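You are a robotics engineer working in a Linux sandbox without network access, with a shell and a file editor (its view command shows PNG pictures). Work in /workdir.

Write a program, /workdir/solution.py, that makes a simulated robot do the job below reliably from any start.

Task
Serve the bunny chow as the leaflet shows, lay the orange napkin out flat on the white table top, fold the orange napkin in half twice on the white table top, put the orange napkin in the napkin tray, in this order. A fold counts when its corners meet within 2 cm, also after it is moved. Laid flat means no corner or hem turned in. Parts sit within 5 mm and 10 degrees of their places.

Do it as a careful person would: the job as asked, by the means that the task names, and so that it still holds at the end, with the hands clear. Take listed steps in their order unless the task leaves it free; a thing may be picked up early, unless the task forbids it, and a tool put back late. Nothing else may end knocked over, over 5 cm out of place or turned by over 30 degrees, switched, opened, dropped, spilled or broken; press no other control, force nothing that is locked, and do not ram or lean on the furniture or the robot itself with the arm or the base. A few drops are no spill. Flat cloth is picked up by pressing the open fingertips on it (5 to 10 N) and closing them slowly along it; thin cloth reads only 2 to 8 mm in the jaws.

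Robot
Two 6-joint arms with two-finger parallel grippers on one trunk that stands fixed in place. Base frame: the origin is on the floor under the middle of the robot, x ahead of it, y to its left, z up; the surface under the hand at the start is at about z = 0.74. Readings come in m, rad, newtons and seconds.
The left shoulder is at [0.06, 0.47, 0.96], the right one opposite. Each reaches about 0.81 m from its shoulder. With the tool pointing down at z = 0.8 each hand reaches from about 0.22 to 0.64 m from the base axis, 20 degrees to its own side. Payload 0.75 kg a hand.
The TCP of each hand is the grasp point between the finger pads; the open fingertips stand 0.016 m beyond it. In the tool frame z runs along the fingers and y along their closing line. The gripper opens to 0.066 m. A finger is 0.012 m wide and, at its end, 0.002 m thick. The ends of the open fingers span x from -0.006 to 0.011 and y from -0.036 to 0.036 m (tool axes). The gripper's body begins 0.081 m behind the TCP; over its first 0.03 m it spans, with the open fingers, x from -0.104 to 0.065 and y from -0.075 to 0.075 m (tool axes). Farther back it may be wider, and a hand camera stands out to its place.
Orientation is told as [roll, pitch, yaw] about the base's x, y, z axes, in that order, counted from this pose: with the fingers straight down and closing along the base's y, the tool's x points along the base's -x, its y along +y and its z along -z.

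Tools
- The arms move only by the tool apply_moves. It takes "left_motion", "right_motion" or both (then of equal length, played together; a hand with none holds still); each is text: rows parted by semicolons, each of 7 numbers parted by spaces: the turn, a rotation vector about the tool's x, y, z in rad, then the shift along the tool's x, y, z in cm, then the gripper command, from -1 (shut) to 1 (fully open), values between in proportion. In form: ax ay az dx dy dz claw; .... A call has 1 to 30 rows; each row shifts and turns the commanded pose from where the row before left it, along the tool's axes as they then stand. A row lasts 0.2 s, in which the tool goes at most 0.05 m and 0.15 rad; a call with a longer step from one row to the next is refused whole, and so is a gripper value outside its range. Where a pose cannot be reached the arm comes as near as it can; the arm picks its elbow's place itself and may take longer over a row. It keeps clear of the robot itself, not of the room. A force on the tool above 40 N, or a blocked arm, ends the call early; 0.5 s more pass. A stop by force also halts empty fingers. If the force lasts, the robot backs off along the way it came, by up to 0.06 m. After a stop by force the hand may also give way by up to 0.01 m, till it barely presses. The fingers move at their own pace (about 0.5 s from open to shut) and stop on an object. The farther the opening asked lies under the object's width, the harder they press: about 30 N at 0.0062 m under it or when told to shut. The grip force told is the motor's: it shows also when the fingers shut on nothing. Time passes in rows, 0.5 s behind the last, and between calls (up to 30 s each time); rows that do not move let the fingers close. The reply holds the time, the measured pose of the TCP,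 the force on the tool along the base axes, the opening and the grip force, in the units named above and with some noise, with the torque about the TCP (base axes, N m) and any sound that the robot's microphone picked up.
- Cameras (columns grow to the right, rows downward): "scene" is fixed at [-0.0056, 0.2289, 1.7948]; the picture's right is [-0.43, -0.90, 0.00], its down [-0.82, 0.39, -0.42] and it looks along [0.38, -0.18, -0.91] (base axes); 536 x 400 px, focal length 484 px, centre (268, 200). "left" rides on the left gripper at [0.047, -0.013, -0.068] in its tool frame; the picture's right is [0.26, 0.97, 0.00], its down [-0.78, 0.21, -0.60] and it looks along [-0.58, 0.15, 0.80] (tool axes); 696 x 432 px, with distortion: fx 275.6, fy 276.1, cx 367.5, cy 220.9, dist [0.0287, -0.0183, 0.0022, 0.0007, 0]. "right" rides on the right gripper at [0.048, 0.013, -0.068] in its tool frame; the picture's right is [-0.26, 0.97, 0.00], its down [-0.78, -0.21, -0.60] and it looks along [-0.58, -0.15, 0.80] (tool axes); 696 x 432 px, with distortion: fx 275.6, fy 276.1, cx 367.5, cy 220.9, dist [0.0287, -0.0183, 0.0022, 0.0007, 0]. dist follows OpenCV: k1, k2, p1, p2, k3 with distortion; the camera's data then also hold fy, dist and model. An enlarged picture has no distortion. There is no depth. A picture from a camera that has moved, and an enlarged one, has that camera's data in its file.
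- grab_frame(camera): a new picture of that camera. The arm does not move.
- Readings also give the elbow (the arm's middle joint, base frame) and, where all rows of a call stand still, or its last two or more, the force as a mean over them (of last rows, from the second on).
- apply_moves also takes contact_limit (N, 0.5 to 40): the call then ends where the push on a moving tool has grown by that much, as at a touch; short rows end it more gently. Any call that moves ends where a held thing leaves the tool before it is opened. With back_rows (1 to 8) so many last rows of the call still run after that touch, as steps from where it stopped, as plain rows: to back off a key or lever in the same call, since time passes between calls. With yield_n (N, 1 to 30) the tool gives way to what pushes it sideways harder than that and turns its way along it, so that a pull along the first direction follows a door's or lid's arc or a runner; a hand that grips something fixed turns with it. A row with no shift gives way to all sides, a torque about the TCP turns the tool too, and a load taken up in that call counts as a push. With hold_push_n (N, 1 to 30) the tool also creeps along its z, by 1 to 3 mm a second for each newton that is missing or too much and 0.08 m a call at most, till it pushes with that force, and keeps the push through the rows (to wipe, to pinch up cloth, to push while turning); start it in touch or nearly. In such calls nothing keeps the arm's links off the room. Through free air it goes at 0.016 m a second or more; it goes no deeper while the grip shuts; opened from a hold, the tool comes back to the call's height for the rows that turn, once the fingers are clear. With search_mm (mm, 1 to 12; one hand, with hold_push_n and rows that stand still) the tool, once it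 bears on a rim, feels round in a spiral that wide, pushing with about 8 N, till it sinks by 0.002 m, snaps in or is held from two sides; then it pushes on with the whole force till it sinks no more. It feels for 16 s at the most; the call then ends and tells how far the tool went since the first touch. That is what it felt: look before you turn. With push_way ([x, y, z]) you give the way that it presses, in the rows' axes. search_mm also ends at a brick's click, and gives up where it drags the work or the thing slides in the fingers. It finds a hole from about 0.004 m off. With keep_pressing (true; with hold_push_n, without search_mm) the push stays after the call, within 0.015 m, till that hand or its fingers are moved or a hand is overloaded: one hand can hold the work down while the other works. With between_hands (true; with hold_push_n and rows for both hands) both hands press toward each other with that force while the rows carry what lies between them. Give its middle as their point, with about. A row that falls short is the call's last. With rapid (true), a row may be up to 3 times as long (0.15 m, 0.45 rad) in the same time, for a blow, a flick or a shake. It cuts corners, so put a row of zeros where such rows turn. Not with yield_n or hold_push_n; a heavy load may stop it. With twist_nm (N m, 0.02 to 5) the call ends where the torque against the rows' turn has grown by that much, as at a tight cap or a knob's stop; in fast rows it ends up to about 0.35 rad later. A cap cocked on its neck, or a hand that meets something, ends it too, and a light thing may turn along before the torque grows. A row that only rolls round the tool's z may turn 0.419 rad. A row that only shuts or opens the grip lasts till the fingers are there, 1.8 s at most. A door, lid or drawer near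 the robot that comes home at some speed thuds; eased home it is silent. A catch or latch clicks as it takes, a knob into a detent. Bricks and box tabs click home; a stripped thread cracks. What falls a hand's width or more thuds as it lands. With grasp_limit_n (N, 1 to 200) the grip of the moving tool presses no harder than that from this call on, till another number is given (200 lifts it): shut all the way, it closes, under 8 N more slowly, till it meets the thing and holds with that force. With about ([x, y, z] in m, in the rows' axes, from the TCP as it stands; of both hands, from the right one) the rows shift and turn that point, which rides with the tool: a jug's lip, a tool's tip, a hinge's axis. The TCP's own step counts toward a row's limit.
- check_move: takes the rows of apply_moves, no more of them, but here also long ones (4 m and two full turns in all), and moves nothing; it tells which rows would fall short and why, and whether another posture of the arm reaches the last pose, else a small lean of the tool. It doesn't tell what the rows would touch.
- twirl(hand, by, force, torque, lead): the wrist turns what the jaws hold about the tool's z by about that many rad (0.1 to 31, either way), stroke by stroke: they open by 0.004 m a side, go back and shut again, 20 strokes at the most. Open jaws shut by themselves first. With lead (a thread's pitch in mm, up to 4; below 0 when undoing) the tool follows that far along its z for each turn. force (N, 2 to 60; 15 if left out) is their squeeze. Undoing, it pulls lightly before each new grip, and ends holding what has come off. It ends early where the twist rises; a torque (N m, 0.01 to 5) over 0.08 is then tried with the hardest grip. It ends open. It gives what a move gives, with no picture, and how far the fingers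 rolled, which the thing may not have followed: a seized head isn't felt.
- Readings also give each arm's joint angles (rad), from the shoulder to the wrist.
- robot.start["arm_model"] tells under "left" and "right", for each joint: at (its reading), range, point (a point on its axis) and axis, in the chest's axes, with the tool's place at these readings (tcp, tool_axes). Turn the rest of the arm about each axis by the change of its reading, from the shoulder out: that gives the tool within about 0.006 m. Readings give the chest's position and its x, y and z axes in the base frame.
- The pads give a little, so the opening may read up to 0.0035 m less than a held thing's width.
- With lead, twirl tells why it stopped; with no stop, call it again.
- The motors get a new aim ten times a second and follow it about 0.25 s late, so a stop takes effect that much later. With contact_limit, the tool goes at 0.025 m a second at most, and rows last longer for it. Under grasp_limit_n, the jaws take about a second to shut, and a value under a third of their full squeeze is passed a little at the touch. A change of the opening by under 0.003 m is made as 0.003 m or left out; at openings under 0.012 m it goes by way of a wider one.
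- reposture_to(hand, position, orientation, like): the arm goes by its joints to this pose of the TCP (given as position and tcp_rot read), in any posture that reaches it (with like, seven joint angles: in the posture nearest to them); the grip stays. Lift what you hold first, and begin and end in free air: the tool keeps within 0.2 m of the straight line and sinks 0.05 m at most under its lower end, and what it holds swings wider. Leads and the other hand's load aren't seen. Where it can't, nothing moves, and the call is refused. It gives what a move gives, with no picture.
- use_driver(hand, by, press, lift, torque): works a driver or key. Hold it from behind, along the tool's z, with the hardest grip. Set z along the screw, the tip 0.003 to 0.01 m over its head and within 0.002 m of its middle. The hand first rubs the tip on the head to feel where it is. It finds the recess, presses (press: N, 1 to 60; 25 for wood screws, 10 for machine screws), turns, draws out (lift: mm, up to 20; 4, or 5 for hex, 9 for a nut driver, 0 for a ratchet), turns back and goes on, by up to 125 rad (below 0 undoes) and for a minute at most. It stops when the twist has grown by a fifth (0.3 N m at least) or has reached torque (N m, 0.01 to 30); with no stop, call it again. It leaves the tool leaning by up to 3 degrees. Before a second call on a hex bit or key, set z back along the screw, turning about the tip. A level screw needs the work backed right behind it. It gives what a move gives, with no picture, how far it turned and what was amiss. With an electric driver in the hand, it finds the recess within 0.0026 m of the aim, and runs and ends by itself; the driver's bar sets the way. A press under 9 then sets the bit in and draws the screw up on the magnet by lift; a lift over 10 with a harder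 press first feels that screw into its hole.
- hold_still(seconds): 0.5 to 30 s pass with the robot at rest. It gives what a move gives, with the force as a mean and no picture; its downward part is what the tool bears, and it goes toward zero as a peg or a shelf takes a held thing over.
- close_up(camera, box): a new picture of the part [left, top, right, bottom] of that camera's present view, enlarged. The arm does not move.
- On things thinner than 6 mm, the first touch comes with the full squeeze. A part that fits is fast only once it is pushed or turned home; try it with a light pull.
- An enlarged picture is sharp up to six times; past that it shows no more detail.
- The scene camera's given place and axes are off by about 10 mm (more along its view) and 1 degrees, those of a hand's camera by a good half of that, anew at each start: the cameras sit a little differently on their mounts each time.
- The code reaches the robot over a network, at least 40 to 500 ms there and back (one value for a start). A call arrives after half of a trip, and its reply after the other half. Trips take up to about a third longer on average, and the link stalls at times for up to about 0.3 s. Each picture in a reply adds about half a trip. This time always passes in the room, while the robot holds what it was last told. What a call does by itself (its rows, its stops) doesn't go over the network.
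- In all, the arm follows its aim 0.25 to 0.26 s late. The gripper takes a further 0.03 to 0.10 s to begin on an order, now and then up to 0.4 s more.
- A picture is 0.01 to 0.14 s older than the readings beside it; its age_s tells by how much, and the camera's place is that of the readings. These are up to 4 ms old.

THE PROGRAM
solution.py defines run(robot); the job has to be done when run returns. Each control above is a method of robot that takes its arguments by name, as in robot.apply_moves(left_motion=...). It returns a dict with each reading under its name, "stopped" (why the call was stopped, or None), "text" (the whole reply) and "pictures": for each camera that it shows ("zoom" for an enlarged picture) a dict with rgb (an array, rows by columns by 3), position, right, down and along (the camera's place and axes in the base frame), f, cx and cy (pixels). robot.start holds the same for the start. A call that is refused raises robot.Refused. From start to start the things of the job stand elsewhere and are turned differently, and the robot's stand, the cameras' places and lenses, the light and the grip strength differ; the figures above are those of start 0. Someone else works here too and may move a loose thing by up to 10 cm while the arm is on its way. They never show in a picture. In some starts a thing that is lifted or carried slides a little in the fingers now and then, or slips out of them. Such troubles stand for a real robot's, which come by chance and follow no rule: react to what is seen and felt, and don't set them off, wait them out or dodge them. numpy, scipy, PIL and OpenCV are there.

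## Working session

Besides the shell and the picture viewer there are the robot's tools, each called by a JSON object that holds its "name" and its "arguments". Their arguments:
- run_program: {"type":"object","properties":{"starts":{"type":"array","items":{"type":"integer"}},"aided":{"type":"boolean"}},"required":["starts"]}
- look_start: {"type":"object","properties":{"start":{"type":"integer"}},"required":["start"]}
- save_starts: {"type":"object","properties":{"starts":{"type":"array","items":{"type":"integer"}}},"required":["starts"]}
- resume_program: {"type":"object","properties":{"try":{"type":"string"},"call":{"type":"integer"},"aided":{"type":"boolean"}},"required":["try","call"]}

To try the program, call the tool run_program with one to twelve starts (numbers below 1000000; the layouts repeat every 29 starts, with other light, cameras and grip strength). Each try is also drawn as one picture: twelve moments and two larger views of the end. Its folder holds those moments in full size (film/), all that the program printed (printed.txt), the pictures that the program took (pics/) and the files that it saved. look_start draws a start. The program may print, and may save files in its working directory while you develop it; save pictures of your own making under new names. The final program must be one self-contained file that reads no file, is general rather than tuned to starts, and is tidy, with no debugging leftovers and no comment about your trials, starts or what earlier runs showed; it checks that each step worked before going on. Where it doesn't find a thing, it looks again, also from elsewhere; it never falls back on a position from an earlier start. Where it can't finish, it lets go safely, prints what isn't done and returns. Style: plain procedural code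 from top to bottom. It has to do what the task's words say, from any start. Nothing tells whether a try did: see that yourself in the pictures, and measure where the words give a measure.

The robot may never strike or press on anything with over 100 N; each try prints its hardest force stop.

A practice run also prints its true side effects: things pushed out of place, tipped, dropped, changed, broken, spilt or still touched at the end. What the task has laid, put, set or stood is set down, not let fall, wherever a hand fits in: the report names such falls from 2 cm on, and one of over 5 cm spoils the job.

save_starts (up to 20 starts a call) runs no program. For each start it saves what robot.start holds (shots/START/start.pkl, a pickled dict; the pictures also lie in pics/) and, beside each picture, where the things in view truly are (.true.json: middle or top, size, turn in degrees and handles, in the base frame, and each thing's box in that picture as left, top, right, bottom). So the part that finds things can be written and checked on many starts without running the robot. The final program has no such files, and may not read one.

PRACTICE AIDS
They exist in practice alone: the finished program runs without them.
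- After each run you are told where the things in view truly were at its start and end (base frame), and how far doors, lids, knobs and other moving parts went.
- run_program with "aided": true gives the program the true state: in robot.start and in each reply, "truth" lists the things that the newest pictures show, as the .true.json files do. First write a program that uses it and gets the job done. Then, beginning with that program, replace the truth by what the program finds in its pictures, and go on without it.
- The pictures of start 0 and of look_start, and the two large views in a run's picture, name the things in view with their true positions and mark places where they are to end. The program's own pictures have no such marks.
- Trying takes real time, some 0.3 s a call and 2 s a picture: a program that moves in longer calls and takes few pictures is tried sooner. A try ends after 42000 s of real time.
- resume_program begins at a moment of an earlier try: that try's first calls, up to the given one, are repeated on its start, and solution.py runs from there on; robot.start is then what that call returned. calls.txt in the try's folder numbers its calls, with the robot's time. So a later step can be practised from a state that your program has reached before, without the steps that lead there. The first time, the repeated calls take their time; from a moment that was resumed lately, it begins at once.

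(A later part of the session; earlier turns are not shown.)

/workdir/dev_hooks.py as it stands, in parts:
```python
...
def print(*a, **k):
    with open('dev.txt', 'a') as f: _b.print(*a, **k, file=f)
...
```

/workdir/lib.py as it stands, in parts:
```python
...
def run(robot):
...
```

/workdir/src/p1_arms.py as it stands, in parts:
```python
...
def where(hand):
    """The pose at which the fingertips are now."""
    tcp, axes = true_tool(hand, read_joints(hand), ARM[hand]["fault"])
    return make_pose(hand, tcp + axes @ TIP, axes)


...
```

```bash
cd /workdir && sed -n 62,195p src/p2_sight.py; cat src/p4_room.py src/p6_board.py
```

```text
def make_view(hand, picture):
    """A hand camera's picture, freed of distortion and measured against the table's colour.
    'tone' holds brightness, redness and yellowness as differences, 'hue' as log ratios."""
    focal = np.array([picture["f"], picture.get("fy", picture["f"])], float)
    centre = np.array([picture["cx"], picture["cy"]], float)
    matrix = np.array([[focal[0], 0, centre[0]], [0, focal[1], centre[1]], [0, 0, 1]])
    dist = np.array(picture.get("dist", np.zeros(5)), float)
    rgb = cv2.undistort(picture["rgb"], matrix, dist)
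    inside = (cv2.undistort(np.full(rgb.shape[:2], 255, np.uint8), matrix, dist) == 255).astype(np.uint8)
    white = table_colour(rgb, ARM[hand]["white"])
    level = (cv2.GaussianBlur(rgb.astype(np.float32), (0, 0), 0.7) / white).astype(np.float32)
    mix = np.array([[0, 1, 0], [1, -1, 0], [0, 1, -1]], np.float32)
    offset, mounted = ARM[hand]["mount"]
    axes = camera_axes(picture) @ mounted.T
    return place_view(dict(hand=hand, rgb=rgb, inside=inside, focal=focal, centre=centre, gap=gap(hand), white=white,
                           tone=cv2.transform(level, mix), hue=cv2.transform(np.log(level + 0.045), mix),
                           joints=inverse(hand, picture["position"] - axes @ offset, axes)))


def look(hand):
    """A picture taken once the hand has come to rest."""
    tcp, axes = read_tool(hand, JOB["reply"])
    last = tcp + axes @ ARM[hand]["mount"][0]
    for _ in range(4):
        picture = JOB["robot"].grab_frame(camera=hand)["pictures"][hand]
        moved, last = length(last - picture["position"]), np.array(picture["position"])
        if moved < 0.0007:
            break
    return make_view(hand, picture)


def shown(view, points):
    """The share of these points that lie in the free part of the picture."""
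    return float(sample(view["free"].astype(np.float32), project(view, points)[None], 0.0).mean())


def between(value, low, high, soft):
    return np.clip(np.minimum(value - low, high - value) / soft + 0.5, 0, 1)


def likeness(view, stuff):
    """From 0 to 1: how much each pixel looks like this stuff; NaN where the fingers are."""
    light, red, yellow = np.moveaxis(view["hue"], -1, 0)
    glaring = view["rgb"][..., 0] > 246
    if stuff == "table":
        like = between(np.hypot(red, yellow), -1, 0.055, 0.04) * between(light, -0.9, 9, 0.3)
    elif stuff == "dark wood":
        like = between(red, 0.07, 0.36, 0.06) * between(yellow - red, -0.25, 0.03, 0.06) * between(light, -9, -0.35, 0.2)
    elif stuff == "pale wood":
        like = between(red, 0.09, 0.29, 0.05) * between(yellow - red, 0.07, 0.33, 0.06) * between(light, -1.1, 9, 0.2)
    elif stuff == "bread":
        like = between(red, np.where(glaring, -9, 0.012), 0.1, 0.025) * between(yellow, 0.075, 0.25, 0.04) * between(light, -0.7, 9, 0.2)
    elif stuff == "orange":
        like = between(red, 0.28, 9, 0.1) * between(yellow, 0.3, 9, 0.1) * between(light, -1.3, 9, 0.2)
    elif stuff == "cloth":
        orange = (red > np.where(glaring, 0.25, 0.33)) & (yellow > 0.2) & (light > -1.9)
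        like = cv2.dilate(orange.astype(np.uint8), np.ones((15, 15), np.uint8)) * between(yellow, 0.06, 9, 0.04)
        like = cv2.morphologyEx(like * np.maximum(between(red, 0.12, 9, 0.1), glaring), cv2.MORPH_CLOSE, np.ones((7, 7), np.uint8))
    elif stuff == "cloth on wood":
        like = cv2.morphologyEx(between(red, 0.39, 9, 0.08), cv2.MORPH_CLOSE, np.ones((17, 17), np.uint8))
    elif stuff == "chutney":
        like = between(red, 0.15, 9, 0.1) * between(red - yellow, 0.1, 9, 0.1) * between(light, -9, -0.9, 0.3)
    else:
        like = between(red, -0.09, 0.0, 0.016) * between(yellow, 0.04, 0.2, 0.03) * between(light, -0.7, 9, 0.2)
    return np.where(view["free"], like, np.nan).astype(np.float32)


def grid(low, high, step):
    """Points of a level grid: rows run along x, columns along y."""
    return np.stack(np.meshgrid(*(np.arange(a, b, step) for a, b in zip(low, high)), indexing="ij"), -1)


def from_above(views, images, points):
    """The mean of what the pictures show at these points; NaN where none shows them."""
    total = weight = 0.0
    for view, image in zip(views, images):
        seen = sample(image, project(view, points))
        steep = (unit(view["eye"] - points)[..., 2] ** 4) * ~np.isnan(seen) * ~behind_leaflet(view["eye"], points)
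        total, weight = total + np.nan_to_num(seen) * steep, weight + steep
    return np.where(weight > 0.02, total / np.maximum(weight, 1e-9), np.nan).astype(np.float32)


# ---------------------------------------------------------------- the things' shapes

def rounded(half_x, half_y, radius, centre=(0.0, 0.0)):
    """A rectangle with round corners, anticlockwise; a circle where all three sizes agree."""
    angles = (np.arange(4)[:, None] + np.linspace(0, 1, 11)) * np.pi / 2
    corners = np.array([[1, 1], [-1, 1], [-1, -1], [1, -1]]) * [half_x - radius, half_y - radius]
    points = (corners[:, None] + radius * way(angles)).reshape(-1, 2) + centre
    return points[length(points - np.roll(points, 1, 0)) > 1e-6]


def circle(radius, centre=(0.0, 0.0)):
    return rounded(radius, radius, radius, centre)


def edge_points(loop, contrast, step):
    """Rows of [point, direction, contrast] along a closed anticlockwise loop in space.
    The contrast weighs how brightness, redness and yellowness differ inside from outside; NaN is any way."""
    ends = np.vstack([loop, loop[:1]])
    run = np.r_[0, np.cumsum(length(np.diff(ends, axis=0)))]
    along = np.arange(step / 2, run[-1], step)
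    piece = np.searchsorted(run, along) - 1
    direction = unit(ends[piece + 1] - ends[piece])
    points = ends[piece] + direction * (along - run[piece])[:, None]
    return np.c_[points, direction, np.tile(contrast, (len(along), 1))]


def as_seen(eye, points, z=0.0):
    """Where these points appear on the level z."""
    return eye[:2] + (points[:, :2] - eye[:2]) * ((eye[2] - z) / np.maximum(eye[2] - points[:, 2:3], 1e-3))


def silhouette(eye, *rings):
    """The outline of the convex body spanned by these (loop, height) rings."""
    points = np.vstack([at_height(loop, z) for loop, z in rings])
    return points[cv2.convexHull(as_seen(eye, points).astype(np.float32), returnPoints=False)[:, 0]]


def depth_in(loop, points):
    """How far these level points lie inside a loop; below 0 outside."""
    loop = (np.asarray(loop)[:, :2] * 1000).astype(np.float32)
    return np.array([cv2.pointPolygonTest(loop, (1000.0 * x, 1000.0 * y), True) for x, y in points]) / 1000


BOARD_TOP = 0.016
SPOON_SLOT = np.array([(-0.0177, -0.063), (0.0515, -0.063), (0.0515, -0.0726), (0.097, -0.0726),
                       (0.097, -0.0394), (0.0515, -0.0394), (0.0515, -0.049), (-0.0177, -0.049)])
# The leaflet's steps in their order: each part's place on the board and the height of its underside.
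SEATS = {"loaf": (-0.064, 0.0, 0.009), "plug": (-0.064, 0.0, 0.06), "chutney": (0.076, 0.05, 0.009),
         "carrot": (0.012, 0.05, 0.009), "raita": (0.044, -0.004, 0.009), "spoon": (0.0397, -0.056, 0.009)}
DISHES = ("chutney", "carrot", "raita")


# ---------------------------------------------------------------- keeping clear

# The hand's body as boxes of (x from, x to, half y, back from, back to), counted from the fingertips.
HAND_BOXES = ((-0.04, 0.028, 0.078, 0.088, 0.122), (0.028, 0.062, 0.024, 0.085, 0.11),
              (-0.12, -0.04, 0.027, 0.11, 0.155), (-0.043, 0.025, 0.04, 0.13, 0.21))
DECK_FRONT, DECK_TOP = 0.165, 0.89


def hand_points(opening):
    """Points on the hand's surface in the tool's axes, the fingers' ends left out."""
    points = [(x, sign * (opening / 2 + y), -back) for back in (0.008, 0.018, 0.03, 0.045, 0.06, 0.075)
              for x in (-0.005 - 0.4 * back, 0.0, 0.005 + 0.26 * back)
              for y in (0.09 * back, 0.002 + min(0.42 * back, 0.028)) for sign in (-1, 1)]
    for low, high, half, *backs in HAND_BOXES:
        points += [(x, y, -back) for x in np.linspace(low, high, 3) for y in np.linspace(-half, half, 2 + int(half / 0.015))
                   for back in backs]
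    return np.array(points)


def clearance(poses, points, skip=()):
    """For each pose, how near these points of the hand come to anything."""
    points = poses[..., None, :3] + points @ np.swapaxes(attitude(poses), -1, -2)
    gaps = [points[..., 2] - TABLE + 0.012, np.maximum(points[..., 0] - DECK_FRONT + 0.01, points[..., 2] - DECK_TOP)]
    gaps += [np.maximum(*distance_to(name, points)) for name in PLACE if name in SIZE and name not in skip]
    if "leaflet" in PLACE:
        aside = np.abs(own_frame(PLACE["leaflet"], points)[..., 1]) - LEAFLET_HALF
        gaps.append(np.max([0.9 * before_leaflet(points), aside, points[..., 2] - TABLE - LEAFLET_HEIGHT], 0) - 0.004)
    return np.min(gaps, 0).min(-1)


def unwound(hand, poses):
    """These poses, with each yaw on the turn that the wrist can take."""
    poses, outward = np.array(poses, float), bearing(hand, poses)
    poses[..., 5] = outward + wrap(poses[..., 5] - outward)
    return poses


def strain(hand, poses):
    """0 where the arm is at ease, rising to 1 near its limits and to 100 beyond them."""
    q = joints_for(hand, poses)
    room = np.minimum(q - JOINT_LOW, JOINT_HIGH - q).min(-1)
    return np.where(reachable(hand, poses), np.maximum(np.clip(1 - room / 0.2, 0, 1), np.clip(2 - q[..., 2] / 0.4, 0, 1)), 100.0)


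def backed(poses, by):
    """These poses, drawn back along the fingers."""
    poses = np.array(poses, float)
    poses[..., :3] -= by * attitude(poses)[..., 2]
    return poses


def combinations(*choices):
    return np.stack(np.meshgrid(*choices, indexing="ij"), -1).reshape(-1, len(choices))


def travel(hand, goal, opening=None, load=None, skip=(), pace=0.03):
    """Go to a pose over whatever lies between; load holds points of what the hand carries."""
    start = ARM[hand]["goal"]
    points = np.vstack([hand_points(OPENING if load is None else gap(hand)), [[0, 0, 0]] if load is None else load])
    best = (-1.0, None)
    for height, pull in combinations(max(start[2], goal[2]) + np.arange(0, 0.15, 0.015), [0.0, 0.1]):
        first, last = np.r_[start[:2], height, start[3:]], np.r_[goal[:2], height, goal[3:]]
        middle = (first + last) / 2
        middle[0] = max(middle[0] - pull, min(middle[0], 0.32))
        room = clearance(np.vstack([np.linspace(first, middle, 12)[1:], np.linspace(middle, last, 12)[:-1]]), points, skip).min()
        if room > best[0] + 0.003:
            best = (room, [first, middle, last, goal] if pull else [first, last, goal])
        if room > 0.028:
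            break
    return glide({hand: best[1]}, pace, opening)


def park(hand):
    if length(ARM[hand]["goal"] - rest_pose(hand)) > 0.01:
        travel(hand, rest_pose(hand))


def view_pose(hand, target, distance, yaw=None):
    """A clear pose from which the hand's camera looks down on this point as steeply as it can."""
    target = at_height(target, TABLE)
    yaw = bearing(hand, target) / 2 if yaw is None else yaw
    angles = combinations([-0.3, 0.0, 0.3], np.arange(-0.7, 0.55, 0.1), yaw + np.arange(-1.2, 1.3, 0.3))
    poses = unwound(hand, aim_camera(hand, target, distance, angles))
    eyes, _ = camera_at(hand, poses[:, :3], attitude(poses), ARM[hand]["fault"])
    cost = (length(unit(eyes - target)[:, :2]) * 3 + np.abs(angles[:, 0]) + np.abs(angles[:, 2] - yaw) * 0.4 + strain(hand, poses)
            + 50 * (clearance(poses, hand_points(OPENING)) < 0.035) + 50 * (poses[:, 2] < TABLE + 0.09))
    return poses[cost.argmin()]


def nearer_hand(point):
    return "left" if point[1] > 0.05 else "right"


def look_at(hand, target, distance, **carrying):
    park(other(hand))
    travel(hand, view_pose(hand, target, distance), **(carrying or {"opening": OPENING}))
    return look(hand)


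# ---------------------------------------------------------------- touching down

def push_felt(hand):
    return JOB["reply"][hand + "_wrist_force"][2] - ARM[hand]["idle"]


def lower(poses, heights):
    """Come down to these poses through these heights, noting at the first what force is felt in free air."""
    for step, height in enumerate(heights):
        creep({hand: raised(pose, height) for hand, pose in poses.items()}, pace=0.012)
        if not step:
            for hand in poses:
                ARM[hand]["idle"] = JOB["reply"][hand + "_wrist_force"][2]


def press(hands, force, deepest=0.004):
    """Lean the shoulders on until the hands push down with this force, or have sunk that far below their goals."""
    for _ in range(8):
        weak = [hand for hand in hands if push_felt(hand) < force - 1 and where(hand)[2] > ARM[hand]["goal"][2] - deepest]
        if not weak:
            return
        for hand in weak:
            ARM[hand]["lead"][1] += np.clip((force - push_felt(hand)) / 700, 0.002, 0.012)
        play({hand: [np.r_[ARM[hand]["goal"], ARM[hand]["opening"]]] * 2 for hand in weak})


# ---------------------------------------------------------------- making room for the napkin

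NAPKIN = 0.298


def napkin_spot():
    """The middle of the place where the napkin is to be spread: before the leaflet, beside the tray."""
    farthest = PLACE["leaflet"][0] if "leaflet" in PLACE else JOB["edge"] + 0.41
    x = min(max(JOB["edge"] + 0.185, 0.42), farthest - 0.185)
    return np.array([max(x, 0.365), min(0.03, outline("tray")[:, 1].min() - 0.19)])


def see_board():
    """Measure the board, looking farther around where it has been moved."""
    hand = nearer_hand(PLACE["board"])
    for distance, reach in ((0.3, 0.04), (0.36, 0.14)):
        view = look_at(hand, PLACE["board"], distance)
        if measure(view, "board", 0.0) or measure(view, "board", reach):
            return True
    return False


def push_poses(hand, sign):
    """Leaning poses with both fingertips at the side of the board from which it is pushed to the left (1) or right (-1)."""
    yaw = PLACE["board"][2]
    push = sign * np.pi / 2 + wrap(yaw - sign * np.pi / 2, np.pi / 2)
    touch = PLACE["board"][:2] - SIZE["board"][int(abs(np.cos(push - yaw)) < 0.7)] * way(push)
    return unwound(hand, [[*touch, TABLE + 0.007, 0.0, -lean * np.cos(flip), push + flip]
                          for lean in np.arange(0.2, 1.05, 0.1) for flip in (0.0, np.pi)])


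def slide_board(target):
    """Push the board, with what is on it, sideways to this point.  True once it is seen there."""
    for _ in range(8):
        if not see_board():
            return False
        ahead, aside = np.clip(target[:2] - PLACE["board"][:2], -0.06, 0.06)
        print('   slide', PLACE['board'], target)  #D
        if abs(aside) < 0.012:
            return True
        sign, plans = np.sign(aside), []
        before = np.array([0, -0.014 * sign, 0, 0, 0, 0])
        after = np.array([np.clip(ahead, -0.2 * abs(aside), 0.2 * abs(aside)), aside, 0, 0, 0, 0])
        for hand in HANDS:
            poses = push_poses(hand, sign)
            cost = (awkwardness(hand, poses, np.full(len(poses), OPENING), ["board", "heap"]) + np.abs(poses[:, 4])
                    + strain(hand, poses + before) + strain(hand, poses + after))
            plans.append((cost.min(), hand, cost.argmin()))
        cost, hand, choice = min(plans)
        if cost > 100:
            return False
        planned = push_poses(hand, sign)[choice]
        print('   push', hand, planned, cost)  #D
        park(other(hand))
        travel(hand, raised(planned + before, 0.06), OPENING)
        measure(look(hand), "board", 0.14)
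        pose = push_poses(hand, sign)[choice]
        if length(pose[:2] - planned[:2]) < 0.015:
            lower({hand: pose + before}, [0.03, 0.012, 0.0])
            creep({hand: pose + after}, pace=0.005)
            creep({hand: raised(pose + after + before, 0.008)})
            glide({hand: raised(pose + after + before, 0.07)}, pace=0.012, fine=True)
            renew_aim(hand)
            settle("board", PLACE["board"] + after[:3])
    return False


def make_room():
    """Push the board to the right until the napkin has room beside it."""
    excess = outline("board")[:, 1].max() - (JOB["spot"][1] - 0.195)
    return excess < 0.012 or slide_board(PLACE["board"][:2] - [0, excess])
```

```bash
cd /workdir && ls -la runs/179_start*/log.pkl runs/18*/log.pkl 2>/dev/null; cat mg.py; ls runs/179_start74/ | tr '\n' ' '; df -h /workdir | tail -1; for s in 59 64 66 69 70 71 72 73 74 75 76; do echo "== $s"; grep -E "^L4|^F2|LIFTED 2|^TRAY" runs/179_start$s/dev.txt | cut -c1-150; done
```

```text
-rw-r--r-- 1 agent agent 11000868 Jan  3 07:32 runs/180_start76/log.pkl
-rw-r--r-- 1 agent agent  7343794 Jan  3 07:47 runs/181_start76/log.pkl
# mg.py RUN H glob [index] [crop]: one picture for each start
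import sys,glob,cv2,numpy as np
H=int(sys.argv[2]);ims=[]
for r in sorted(glob.glob('runs/%s_start*'%sys.argv[1]),key=lambda r:int(r.split('start')[1])):
    fs=sorted(glob.glob(r+'/'+sys.argv[3]+'.png'))
    if len(sys.argv)>4 and sys.argv[4]!='all': fs=eval('fs[%s]'%sys.argv[4])
    for f in fs:
        i=cv2.imread(f)
        if len(sys.argv)>5: a,b,c,d=map(int,sys.argv[5].split(','));i=i[b:d,a:c]
        i=cv2.resize(i,(int(H*i.shape[1]/i.shape[0]),H),interpolation=cv2.INTER_AREA);cv2.putText(i,r.split('start')[1]+':'+f.split('/')[-1][1:-4],(2,14),0,.5,(0,160,0),2);ims.append(i)
L=[[]]
for i in ims:
    if sum(k.shape[1] for k in L[-1])+i.shape[1]>2000: L.append([])
    L[-1].append(i)
L=[np.hstack(l) for l in L];W=max(r.shape[1] for r in L)
cv2.imwrite('v/a.png',np.vstack([np.pad(r,((0,0),(0,W-r.shape[1]),(0,0))) for r in L]))
calls.txt ck_flat.pkl ck_room.pkl ck_served.pkl ck_turned.pkl dev.txt film.png printed.txt solution.py x01_lay.png x02_lay.png x03_lay.png x04_lay.png x05_lay.png x06_lay.png x07_lay.png x08_lay.png x09_lay.png x10_lay.png x11_lay.png x12_lay.png x13_hang.png x14_L2.png x15_strip.png x16_lowP1.png x17_lowP0.png x18_hang.png x19_L4.png /dev/vda        252G  4.9G   77G   6% /
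== 59
LIFTED 2 seen [[119, 120], [121, 120]] true [116 118 115 122] [-17 -25 -21 -26] h [44, 44] [0.0043, 0.0025] True
L4 share 0.244 [0.67 0.72 0.9  0.82] [-1. -1.  1.  1.] 477,-80,3 478,-77,2 468,-76,1 470,-78,4 open 0.26 top 12 d01,12,23,30,02,13 [3, 10, 4, 7, 10, 8
F2 max 10 rel 7,-2,-1 8,1,-2 -2,2,-3 c3 [470. -78.   4.] open 0.26 top 12
TRAY max 8 rel 6,-2,-2 6,0,-3 -1,2,-4 c3 [303. 324.  10.] open 0.27 top 16
== 64
LIFTED 2 seen [[119, 118], [126, 117]] true [121 108 122 112] [-21 -23 -22 -21] h [44, 44] [0.0024, 0.0024] True
L4 share 0.239 [0.79 0.89 0.85 0.55] [-5. -5.  3.  3.] 461,-86,3 458,-87,1 439,-93,1 456,-86,4 open 0.27 top 28 d01,12,23,30,02,13 [4, 20, 19, 5, 23, 
F2 max 23 rel 5,0,-1 2,-1,-3 -17,-8,-3 c3 [456. -86.   4.] open 0.27 top 28
TRAY max 17 rel 7,2,-1 9,2,-3 -7,-4,-3 c3 [413. 446.   9.] open 0.26 top 19
== 66
LIFTED 2 seen [[119, 121], [122, 121]] true [120 113 119 117] [-16 -16 -19 -13] h [42, 47] [0.0025, 0.0017] True
L4 share 0.274 [0.65 0.57 0.87 0.7 ] [-13.  -5.   1.  29.] 505,26,2 500,41,14 468,-68,2 469,-66,4 open 0.29 top 41 d01,12,23,30,02,13 [20, 114, 3, 99,
F2 max 114 rel 66,74,-2 66,90,10 -2,-2,-2 c3 [469. -66.   4.] open 0.29 top 41
== 69
LIFTED 2 seen [[117, 118], [118, 121]] true [113 121 113 120] [-12 -13 -17 -10] h [44, 44] [0.0043, 0.003] True
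L4 share 0.245 [0.79 0.87 0.9  0.86] [-1. -1.  1.  1.] 470,-71,3 471,-73,1 465,-69,1 471,-72,6 open 0.27 top 13 d01,12,23,30,02,13 [3, 7, 8, 3, 6, 5]
F2 max 8 rel -1,1,-3 0,-1,-5 -6,3,-5 c3 [471. -72.   6.] open 0.27 top 13
TRAY max 6 rel 0,1,-2 1,0,-4 -2,2,-5 c3 [281. 268.  11.] open 0.26 top 15
== 70
LIFTED 2 seen [[121, 120], [126, 135]] true [123 103 124 137] [-15 -10 -14   1] h [43, 46] [0.0022, 0.0017] False
LIFTED 2 seen [[117, 118], [121, 120]] true [118 100 120 114] [-20 -19 -20 -25] h [43, 45] [0.0022, 0.0022] False
LIFTED 2 seen [[128, 117], [117, 120]] true [102 100 116 113] [-32 -13 -19 -21] h [44, 43] [0.002, 0.0034] True
L4 share 0.247 [0.72 0.   0.6  0.57] [-9. -8. -6. -5.] 466,-95,4 460,-97,1 423,-121,6 454,-88,22 open 0.27 top 31 d01,12,23,30,02,13 [7, 44, 48, 23, 5
F2 max 50 rel 13,-5,-18 7,-8,-21 -26,-37,-16 c3 [454. -88.  22.] open 0.27 top 31
== 71
LIFTED 2 seen [[134, 120], [126, 112]] true [113 103 122 106] [-28 -43 -25 -44] h [42, 45] [0.0019, 0.0022] True
L4 share 0.243 [0.73 0.82 0.74 0.48] [-20.  -6.   5.   7.] 437,-103,3 462,-89,1 433,-104,2 434,-104,7 open 0.26 top 27 d01,12,23,30,02,13 [29, 33, 5, 
F2 max 33 rel 3,2,-4 24,20,-6 -1,0,-5 c3 [ 434. -104.    7.] open 0.26 top 27
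TRAY max 36 rel 8,4,-3 28,23,-5 3,2,-5 c3 [243. 238.  11.] open 0.27 top 26
TRAY max 38 rel 10,5,-3 29,24,-5 4,3,-5 c3 [246. 249.  11.] open 0.27 top 25
== 72
LIFTED 2 seen [[124, 129], [126, 118]] true [124 101 121 113] [-18 -25 -19 -21] h [44, 45] [0.0042, 0.0098] False
LIFTED 2 seen [[121, 127], [125, 118]] true [123 102 120 114] [-13 -23 -14 -18] h [43, 44] [0.0024, 0.0092] False
LIFTED 2 seen [[120, 129], [123, 118]] true [122  94 119 112] [-16 -27 -19 -22] h [44, 44] [0.0042, 0.0032] False
L4 share 0.249 [0.34 0.52 0.81 0.73] [-3.  1.  3.  3.] 470,-78,5 469,-72,2 460,-74,2 455,-82,5 open 0.27 top 14 d01,12,23,30,02,13 [7, 9, 10, 16, 11, 
F2 max 17 rel 15,4,0 14,10,-3 5,8,-3 c3 [455. -82.   5.] open 0.27 top 14
TRAY max 14 rel 10,4,-1 11,8,-3 7,10,-4 c3 [410. 447.  10.] open 0.27 top 16
== 73
LIFTED 2 seen [[122, 120], [123, 120]] true [127 107 125 112] [-23 -24 -27 -25] h [44, 44] [0.0017, 0.0026] False
LIFTED 2 seen [[119, 116], [120, 119]] true [125 109 122 112] [-30 -27 -33 -27] h [46, 46] [0.0024, 0.0026] False
LIFTED 2 seen [[118, 114], [120, 121]] true [125 110 122 113] [-24 -20 -27 -21] h [45, 45] [0.0025, 0.0028] True
L4 share 0.244 [0.87 0.91 0.88 0.42] [-3. -1. -1.  1.] 467,-86,3 462,-90,3 453,-95,4 463,-85,9 open 0.26 top 13 d01,12,23,30,02,13 [6, 10, 15, 7, 17, 
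F2 max 17 rel 4,-1,-6 -1,-5,-6 -10,-10,-5 c3 [463. -85.   9.] open 0.26 top 13
TRAY max 11 rel 3,-1,-5 1,-5,-6 -5,-8,-6 c3 [262. 463.  15.] open 0.27 top 16
== 74
LIFTED 2 seen [[119, 122], [116, 120]] true [101 112 115 110] [-40 -19 -32 -14] h [42, 46] [0.0034, 0.0036] True
L4 share 0.258 [0.75 0.91 0.86 0.52] [-3. -1.  1.  1.] 460,-76,2 461,-77,1 414,-109,5 457,-78,2 open 0.29 top 22 d01,12,23,30,02,13 [2, 57, 53, 4, 57,
F2 max 57 rel 3,2,0 4,1,-1 -41,-34,3 c3 [457. -78.   2.] open 0.29 top 22
== 75
LIFTED 2 seen [[122, 120], [125, 119]] true [118 121 116 124] [ -9 -11 -14  -9] h [44, 43] [0.0022, 0.0026] True
L4 share 0.244 [0.83 0.77 0.9  0.91] [-1. -1.  1.  1.] 478,-66,8 482,-65,4 472,-68,5 476,-67,10 open 0.26 top 14 d01,12,23,30,02,13 [6, 10, 6, 3, 7, 9
F2 max 10 rel 2,1,-2 6,2,-6 -4,-1,-5 c3 [476. -67.  10.] open 0.26 top 14
TRAY max 6 rel 3,1,-2 5,2,-4 -1,1,-5 c3 [342. 414.  15.] open 0.27 top 18
== 76
LIFTED 2 seen [[120, 121], [121, 121]] true [114 120 115 121] [-20 -22 -22 -20] h [45, 42] [0.0026, 0.0023] True
L4 share 0.244 [0.91 0.9  0.75 0.6 ] [-1. -1. -1.  1.] 474,-76,2 473,-79,1 464,-79,1 475,-72,8 open 0.25 top 14 d01,12,23,30,02,13 [3, 9, 15, 7, 10, 1
F2 max 15 rel -1,-4,-6 -2,-7,-7 -11,-7,-7 c3 [475. -72.   8.] open 0.25 top 14
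TRAY max 9 rel 3,-1,-6 2,-4,-8 -3,-2,-8 c3 [236. 381.  14.] open 0.26 top 18
```

```bash
cd /workdir && python3 mg.py 179 390 'x*_L4' all 160,160,480,480
```

```text
(no output)
```

View /workdir/v/a.png

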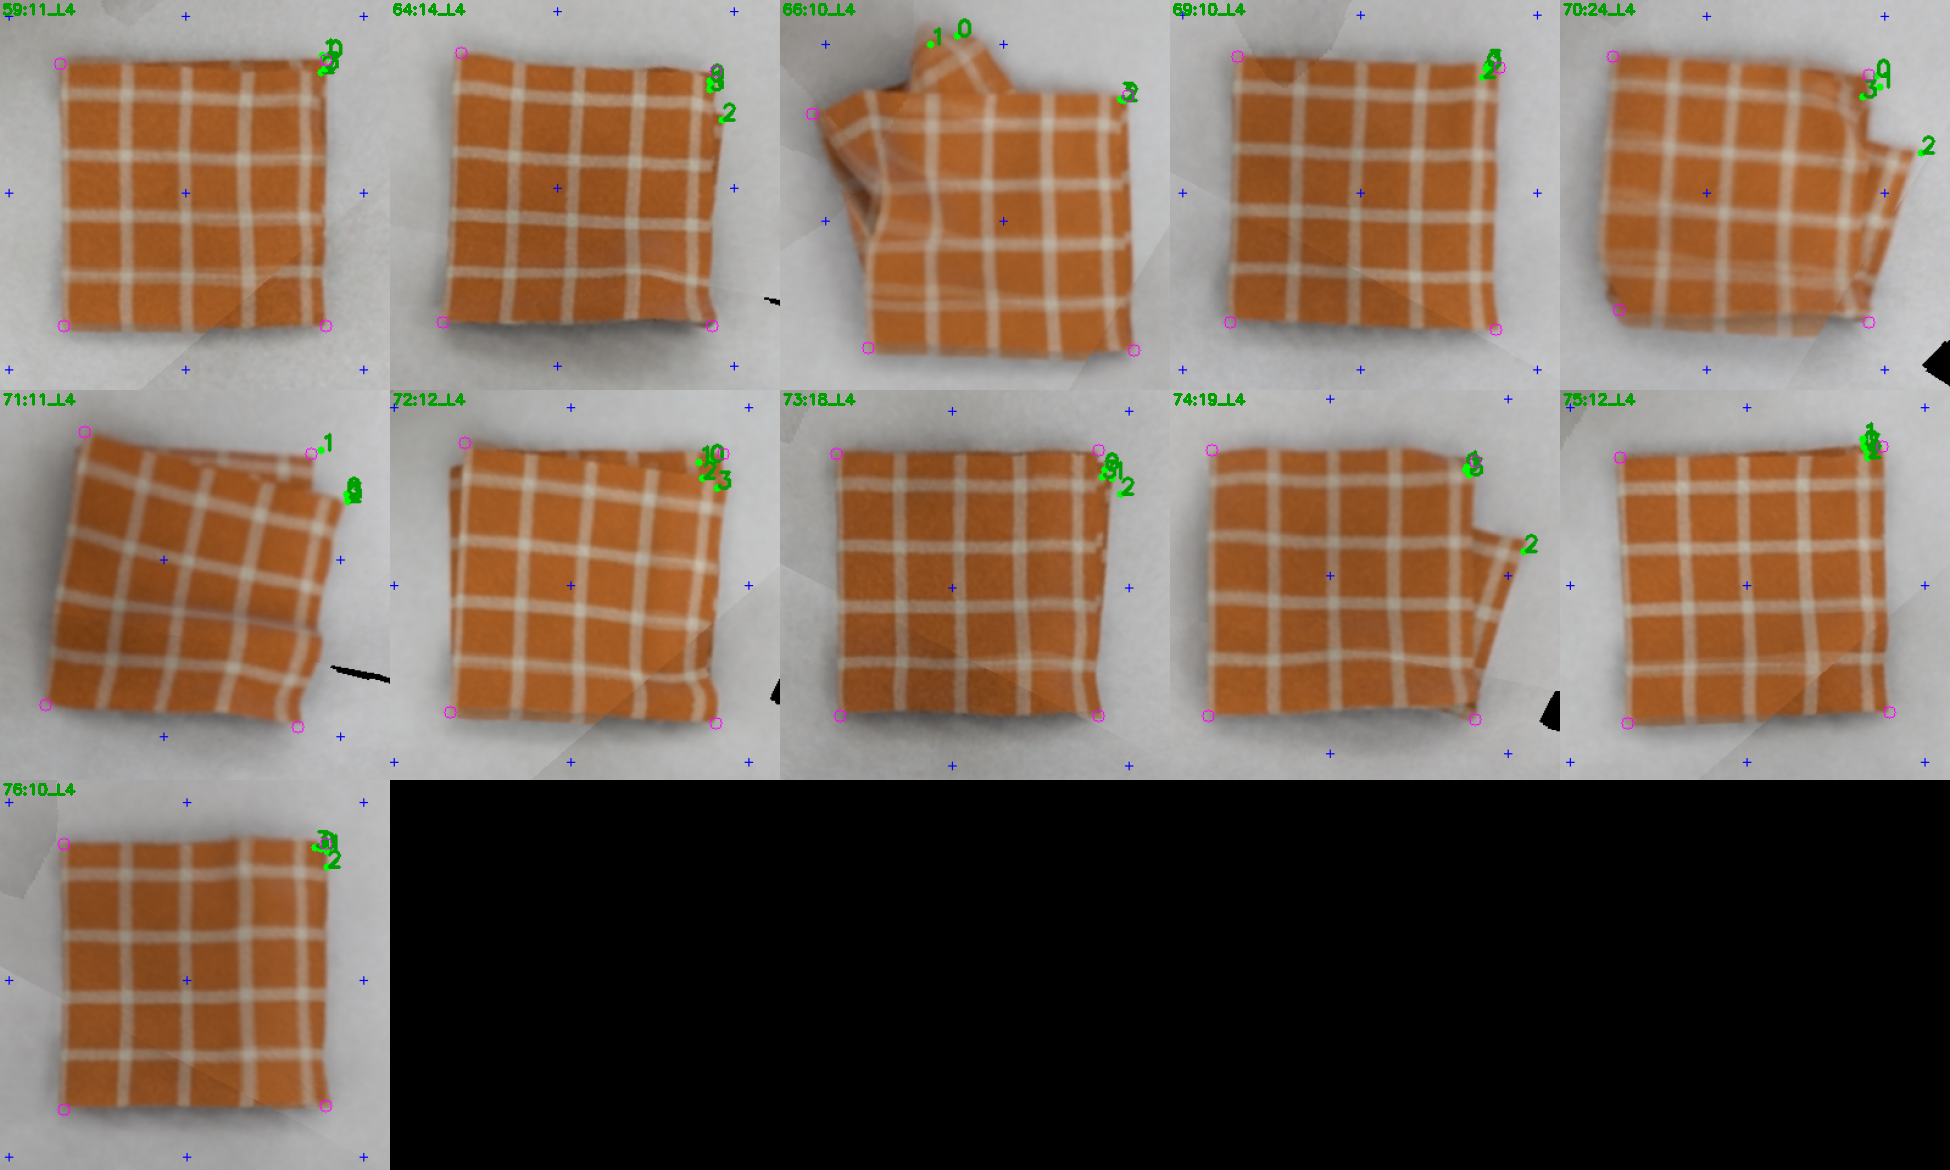

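```bash
cd /workdir && cat > t65.py <<'E'
import glob,re,cv2,numpy as np,sys
rows=[]
for r in sorted(glob.glob('runs/*_start*')):
    try: txt=open(r+'/dev.txt').read()
    except: continue
    if int(r[5:8])<int(sys.argv[1]): continue
    for kind,pat,rad in (('L4',r'^L4 share.*\[(\d+), (\d+), (\d+), (\d+), (\d+), (\d+)\]',.22),('beside',r'^BESIDE max (\d+)',.16)):
        errs=[max(map(int,m)) if isinstance(m,tuple) else int(m) for m in re.findall(pat,txt,re.M)]
        fs=sorted(glob.glob(r+'/x*_%s.png'%kind))
        if len(fs)!=len(errs): continue
        for f,e in zip(fs,errs):
            im=cv2.imread(f).astype(np.float32)+9;b,g,rr=im[...,0],im[...,1],im[...,2]
            mark=((g>rr+60)&(g>b+60))|((b>g+100))
            m=((np.log(g/b)>.08)&(np.log(rr/g)>.12)).astype(np.float32)
            w=(~mark).astype(np.float32);m=np.where(mark,cv2.GaussianBlur(m*w,(0,0),2)/np.maximum(cv2.GaussianBlur(w,(0,0),2),1e-6),m)>.5
            m=cv2.morphologyEx(m.astype(np.uint8),cv2.MORPH_CLOSE,np.ones((17,17),np.uint8));m=cv2.morphologyEx(m,cv2.MORPH_OPEN,np.ones((5,5),np.uint8))
            cs=[c for c in cv2.findContours(m,cv2.RETR_EXTERNAL,cv2.CHAIN_APPROX_NONE)[0] if cv2.pointPolygonTest(c,(320,320),False)>0]
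            if not cs: continue
            c=(cs[0][:,0]*rad/320*1000).astype(np.float32);_,(a,bb),_=cv2.minAreaRect(c)
            if kind=='beside': continue
            rows.append((e,f[5:-4],a,bb,cv2.contourArea(c)/a/bb,cv2.contourArea(c)/cv2.contourArea(cv2.convexHull(c))))
for r in sorted(rows): print('%3d %-22s %.0f %.0f fill %.3f conv %.3f'%r)
E
python3 t65.py 120
```

```text
  7 178_start55/x10_L4     152 156 fill 0.937 conv 0.977
  8 179_start69/x10_L4     153 153 fill 0.955 conv 0.978
 10 179_start59/x11_L4     151 156 fill 0.966 conv 0.982
 10 179_start75/x12_L4     154 151 fill 0.964 conv 0.980
 11 174_start62/x11_L4     152 155 fill 0.950 conv 0.975
 13 174_start57/x15_L4     152 155 fill 0.963 conv 0.979
 13 174_start63/x13_L4     153 153 fill 0.938 conv 0.962
 13 178_start61/x28_L4     155 151 fill 0.958 conv 0.986
 14 152_start42/x15_L4     154 157 fill 0.946 conv 0.969
 14 178_start54/x12_L4     152 155 fill 0.944 conv 0.978
 15 150_start14/x01_L4     157 157 fill 0.892 conv 0.946
 15 178_start56/x40_L4     157 154 fill 0.945 conv 0.977
 15 179_start76/x10_L4     153 154 fill 0.958 conv 0.977
 17 125_start14/x02_L4     158 154 fill 0.939 conv 0.971
 17 174_start58/x13_L4     154 155 fill 0.917 conv 0.967
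 17 174_start60/x14_L4     151 167 fill 0.880 conv 0.955
 17 179_start72/x12_L4     158 157 fill 0.933 conv 0.966
 17 179_start73/x18_L4     156 151 fill 0.948 conv 0.975
 18 152_start46/x15_L4     156 160 fill 0.923 conv 0.959
 19 151_start14/x01_L4     156 161 fill 0.920 conv 0.980
 20 124_start14/x02_L4     159 154 fill 0.941 conv 0.965
 20 178_start68/x18_L4     155 155 fill 0.942 conv 0.973
 21 178_start67/x10_L4     150 160 fill 0.923 conv 0.974
 22 174_start54/x15_L4     160 153 fill 0.931 conv 0.969
 23 179_start64/x14_L4     154 154 fill 0.923 conv 0.959
 24 126_start40/x08_L4     164 159 fill 0.904 conv 0.965
 24 180_start76/x09_L4     155 153 fill 0.932 conv 0.977
 25 174_start65/x14_L4     159 154 fill 0.929 conv 0.965
 26 121_start23/x07_L4     154 155 fill 0.948 conv 0.974
 26 178_start70/x11_L4     153 157 fill 0.915 conv 0.977
 27 126_start35/x10_L4     161 153 fill 0.934 conv 0.965
 28 178_start64/x11_L4     148 159 fill 0.914 conv 0.967
 32 126_start30/x08_L4     157 160 fill 0.926 conv 0.965
 33 179_start71/x11_L4     157 158 fill 0.898 conv 0.953
 38 122_start14/x05_L4     161 172 fill 0.851 conv 0.958
 39 141_start14/x04_L4     161 161 fill 0.923 conv 0.973
 39 152_start52/x14_L4     166 154 fill 0.895 conv 0.968
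 40 140_start14/x04_L4     172 161 fill 0.880 conv 0.963
 40 178_start66/x32_L4     152 155 fill 0.942 conv 0.970
 42 121_start25/x09_L4     161 161 fill 0.920 conv 0.969
 42 123_start14/x02_L4     173 155 fill 0.897 conv 0.964
 43 121_start27/x07_L4     155 165 fill 0.909 conv 0.971
 43 126_start31/x08_L4     168 157 fill 0.903 conv 0.965
 45 121_start21/x07_L4     165 159 fill 0.888 conv 0.968
 47 121_start19/x07_L4     150 163 fill 0.913 conv 0.974
 49 126_start32/x11_L4     161 171 fill 0.822 conv 0.953
 49 143_start14/x04_L4     164 169 fill 0.880 conv 0.967
 50 179_start70/x24_L4     175 157 fill 0.867 conv 0.965
 56 152_start45/x20_L4     170 161 fill 0.875 conv 0.948
 57 179_start74/x19_L4     179 153 fill 0.858 conv 0.948
 59 121_start24/x07_L4     160 161 fill 0.915 conv 0.963
 63 136_start14/x06_L4     155 173 fill 0.846 conv 0.931
 63 152_start49/x16_L4     187 164 fill 0.831 conv 0.944
 65 178_start61/x14_L4     165 161 fill 0.900 conv 0.965
 66 153_start42/x18_L4     186 164 fill 0.815 conv 0.960
 73 126_start34/x08_L4     191 164 fill 0.788 conv 0.955
 76 126_start41/x08_L4     192 171 fill 0.786 conv 0.936
 86 142_start14/x04_L4     180 174 fill 0.834 conv 0.965
 86 152_start50/x15_L4     164 171 fill 0.835 conv 0.939
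 89 152_start47/x13_L4     188 172 fill 0.774 conv 0.927
 92 126_start38/x08_L4     176 187 fill 0.796 conv 0.947
 92 126_start39/x14_L4     175 164 fill 0.831 conv 0.967
 98 126_start37/x08_L4     157 180 fill 0.860 conv 0.949
112 152_start53/x13_L4     161 165 fill 0.863 conv 0.949
113 121_start22/x08_L4     172 154 fill 0.817 conv 0.942
114 179_start66/x10_L4     179 187 fill 0.762 conv 0.926
139 126_start33/x11_L4     189 214 fill 0.704 conv 0.917
149 135_start14/x09_L4     186 179 fill 0.742 conv 0.911
186 138_start14/x04_L4     213 205 fill 0.702 conv 0.909
195 137_start14/x04_L4     206 216 fill 0.694 conv 0.912
203 121_start29/x08_L4     247 125 fill 0.636 conv 0.850
230 144_start14/x04_L4     176 199 fill 0.683 conv 0.888
249 145_start14/x04_L4     223 183 fill 0.571 conv 0.842
267 121_start26/x07_L4     272 119 fill 0.694 conv 0.965
269 121_start28/x08_L4     124 269 fill 0.608 conv 0.917
283 121_start18/x09_L4     282 160 fill 0.688 conv 0.939
293 121_start20/x07_L4     292 133 fill 0.709 conv 0.966
```

```bash
cd /workdir && cat > t66.py <<'E'
import subprocess,cv2,numpy as np,sys
L=[l.split() for l in subprocess.run(['python3','t65.py','120'],capture_output=True,text=True).stdout.splitlines()]
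ims=[]
for l in L:
    if 11<=int(l[0])<=42 and l[1][:3] in ('174','178','180','152','126','121'):
        i=cv2.imread('runs/%s.png'%l[1])[185:455,185:455];i=cv2.resize(i,(330,330));cv2.putText(i,l[0]+' '+l[1].replace('_start','/')[:6]+' '+l[5],(2,14),0,.5,(0,120,0),2);ims.append(i)
while len(ims)%6: ims.append(ims[0]*0)
cv2.imwrite('v/a.png',np.vstack([np.hstack(ims[k:k+6]) for k in range(0,len(ims),6)]))
E
python3 t66.py
```

```text
(no output)
```

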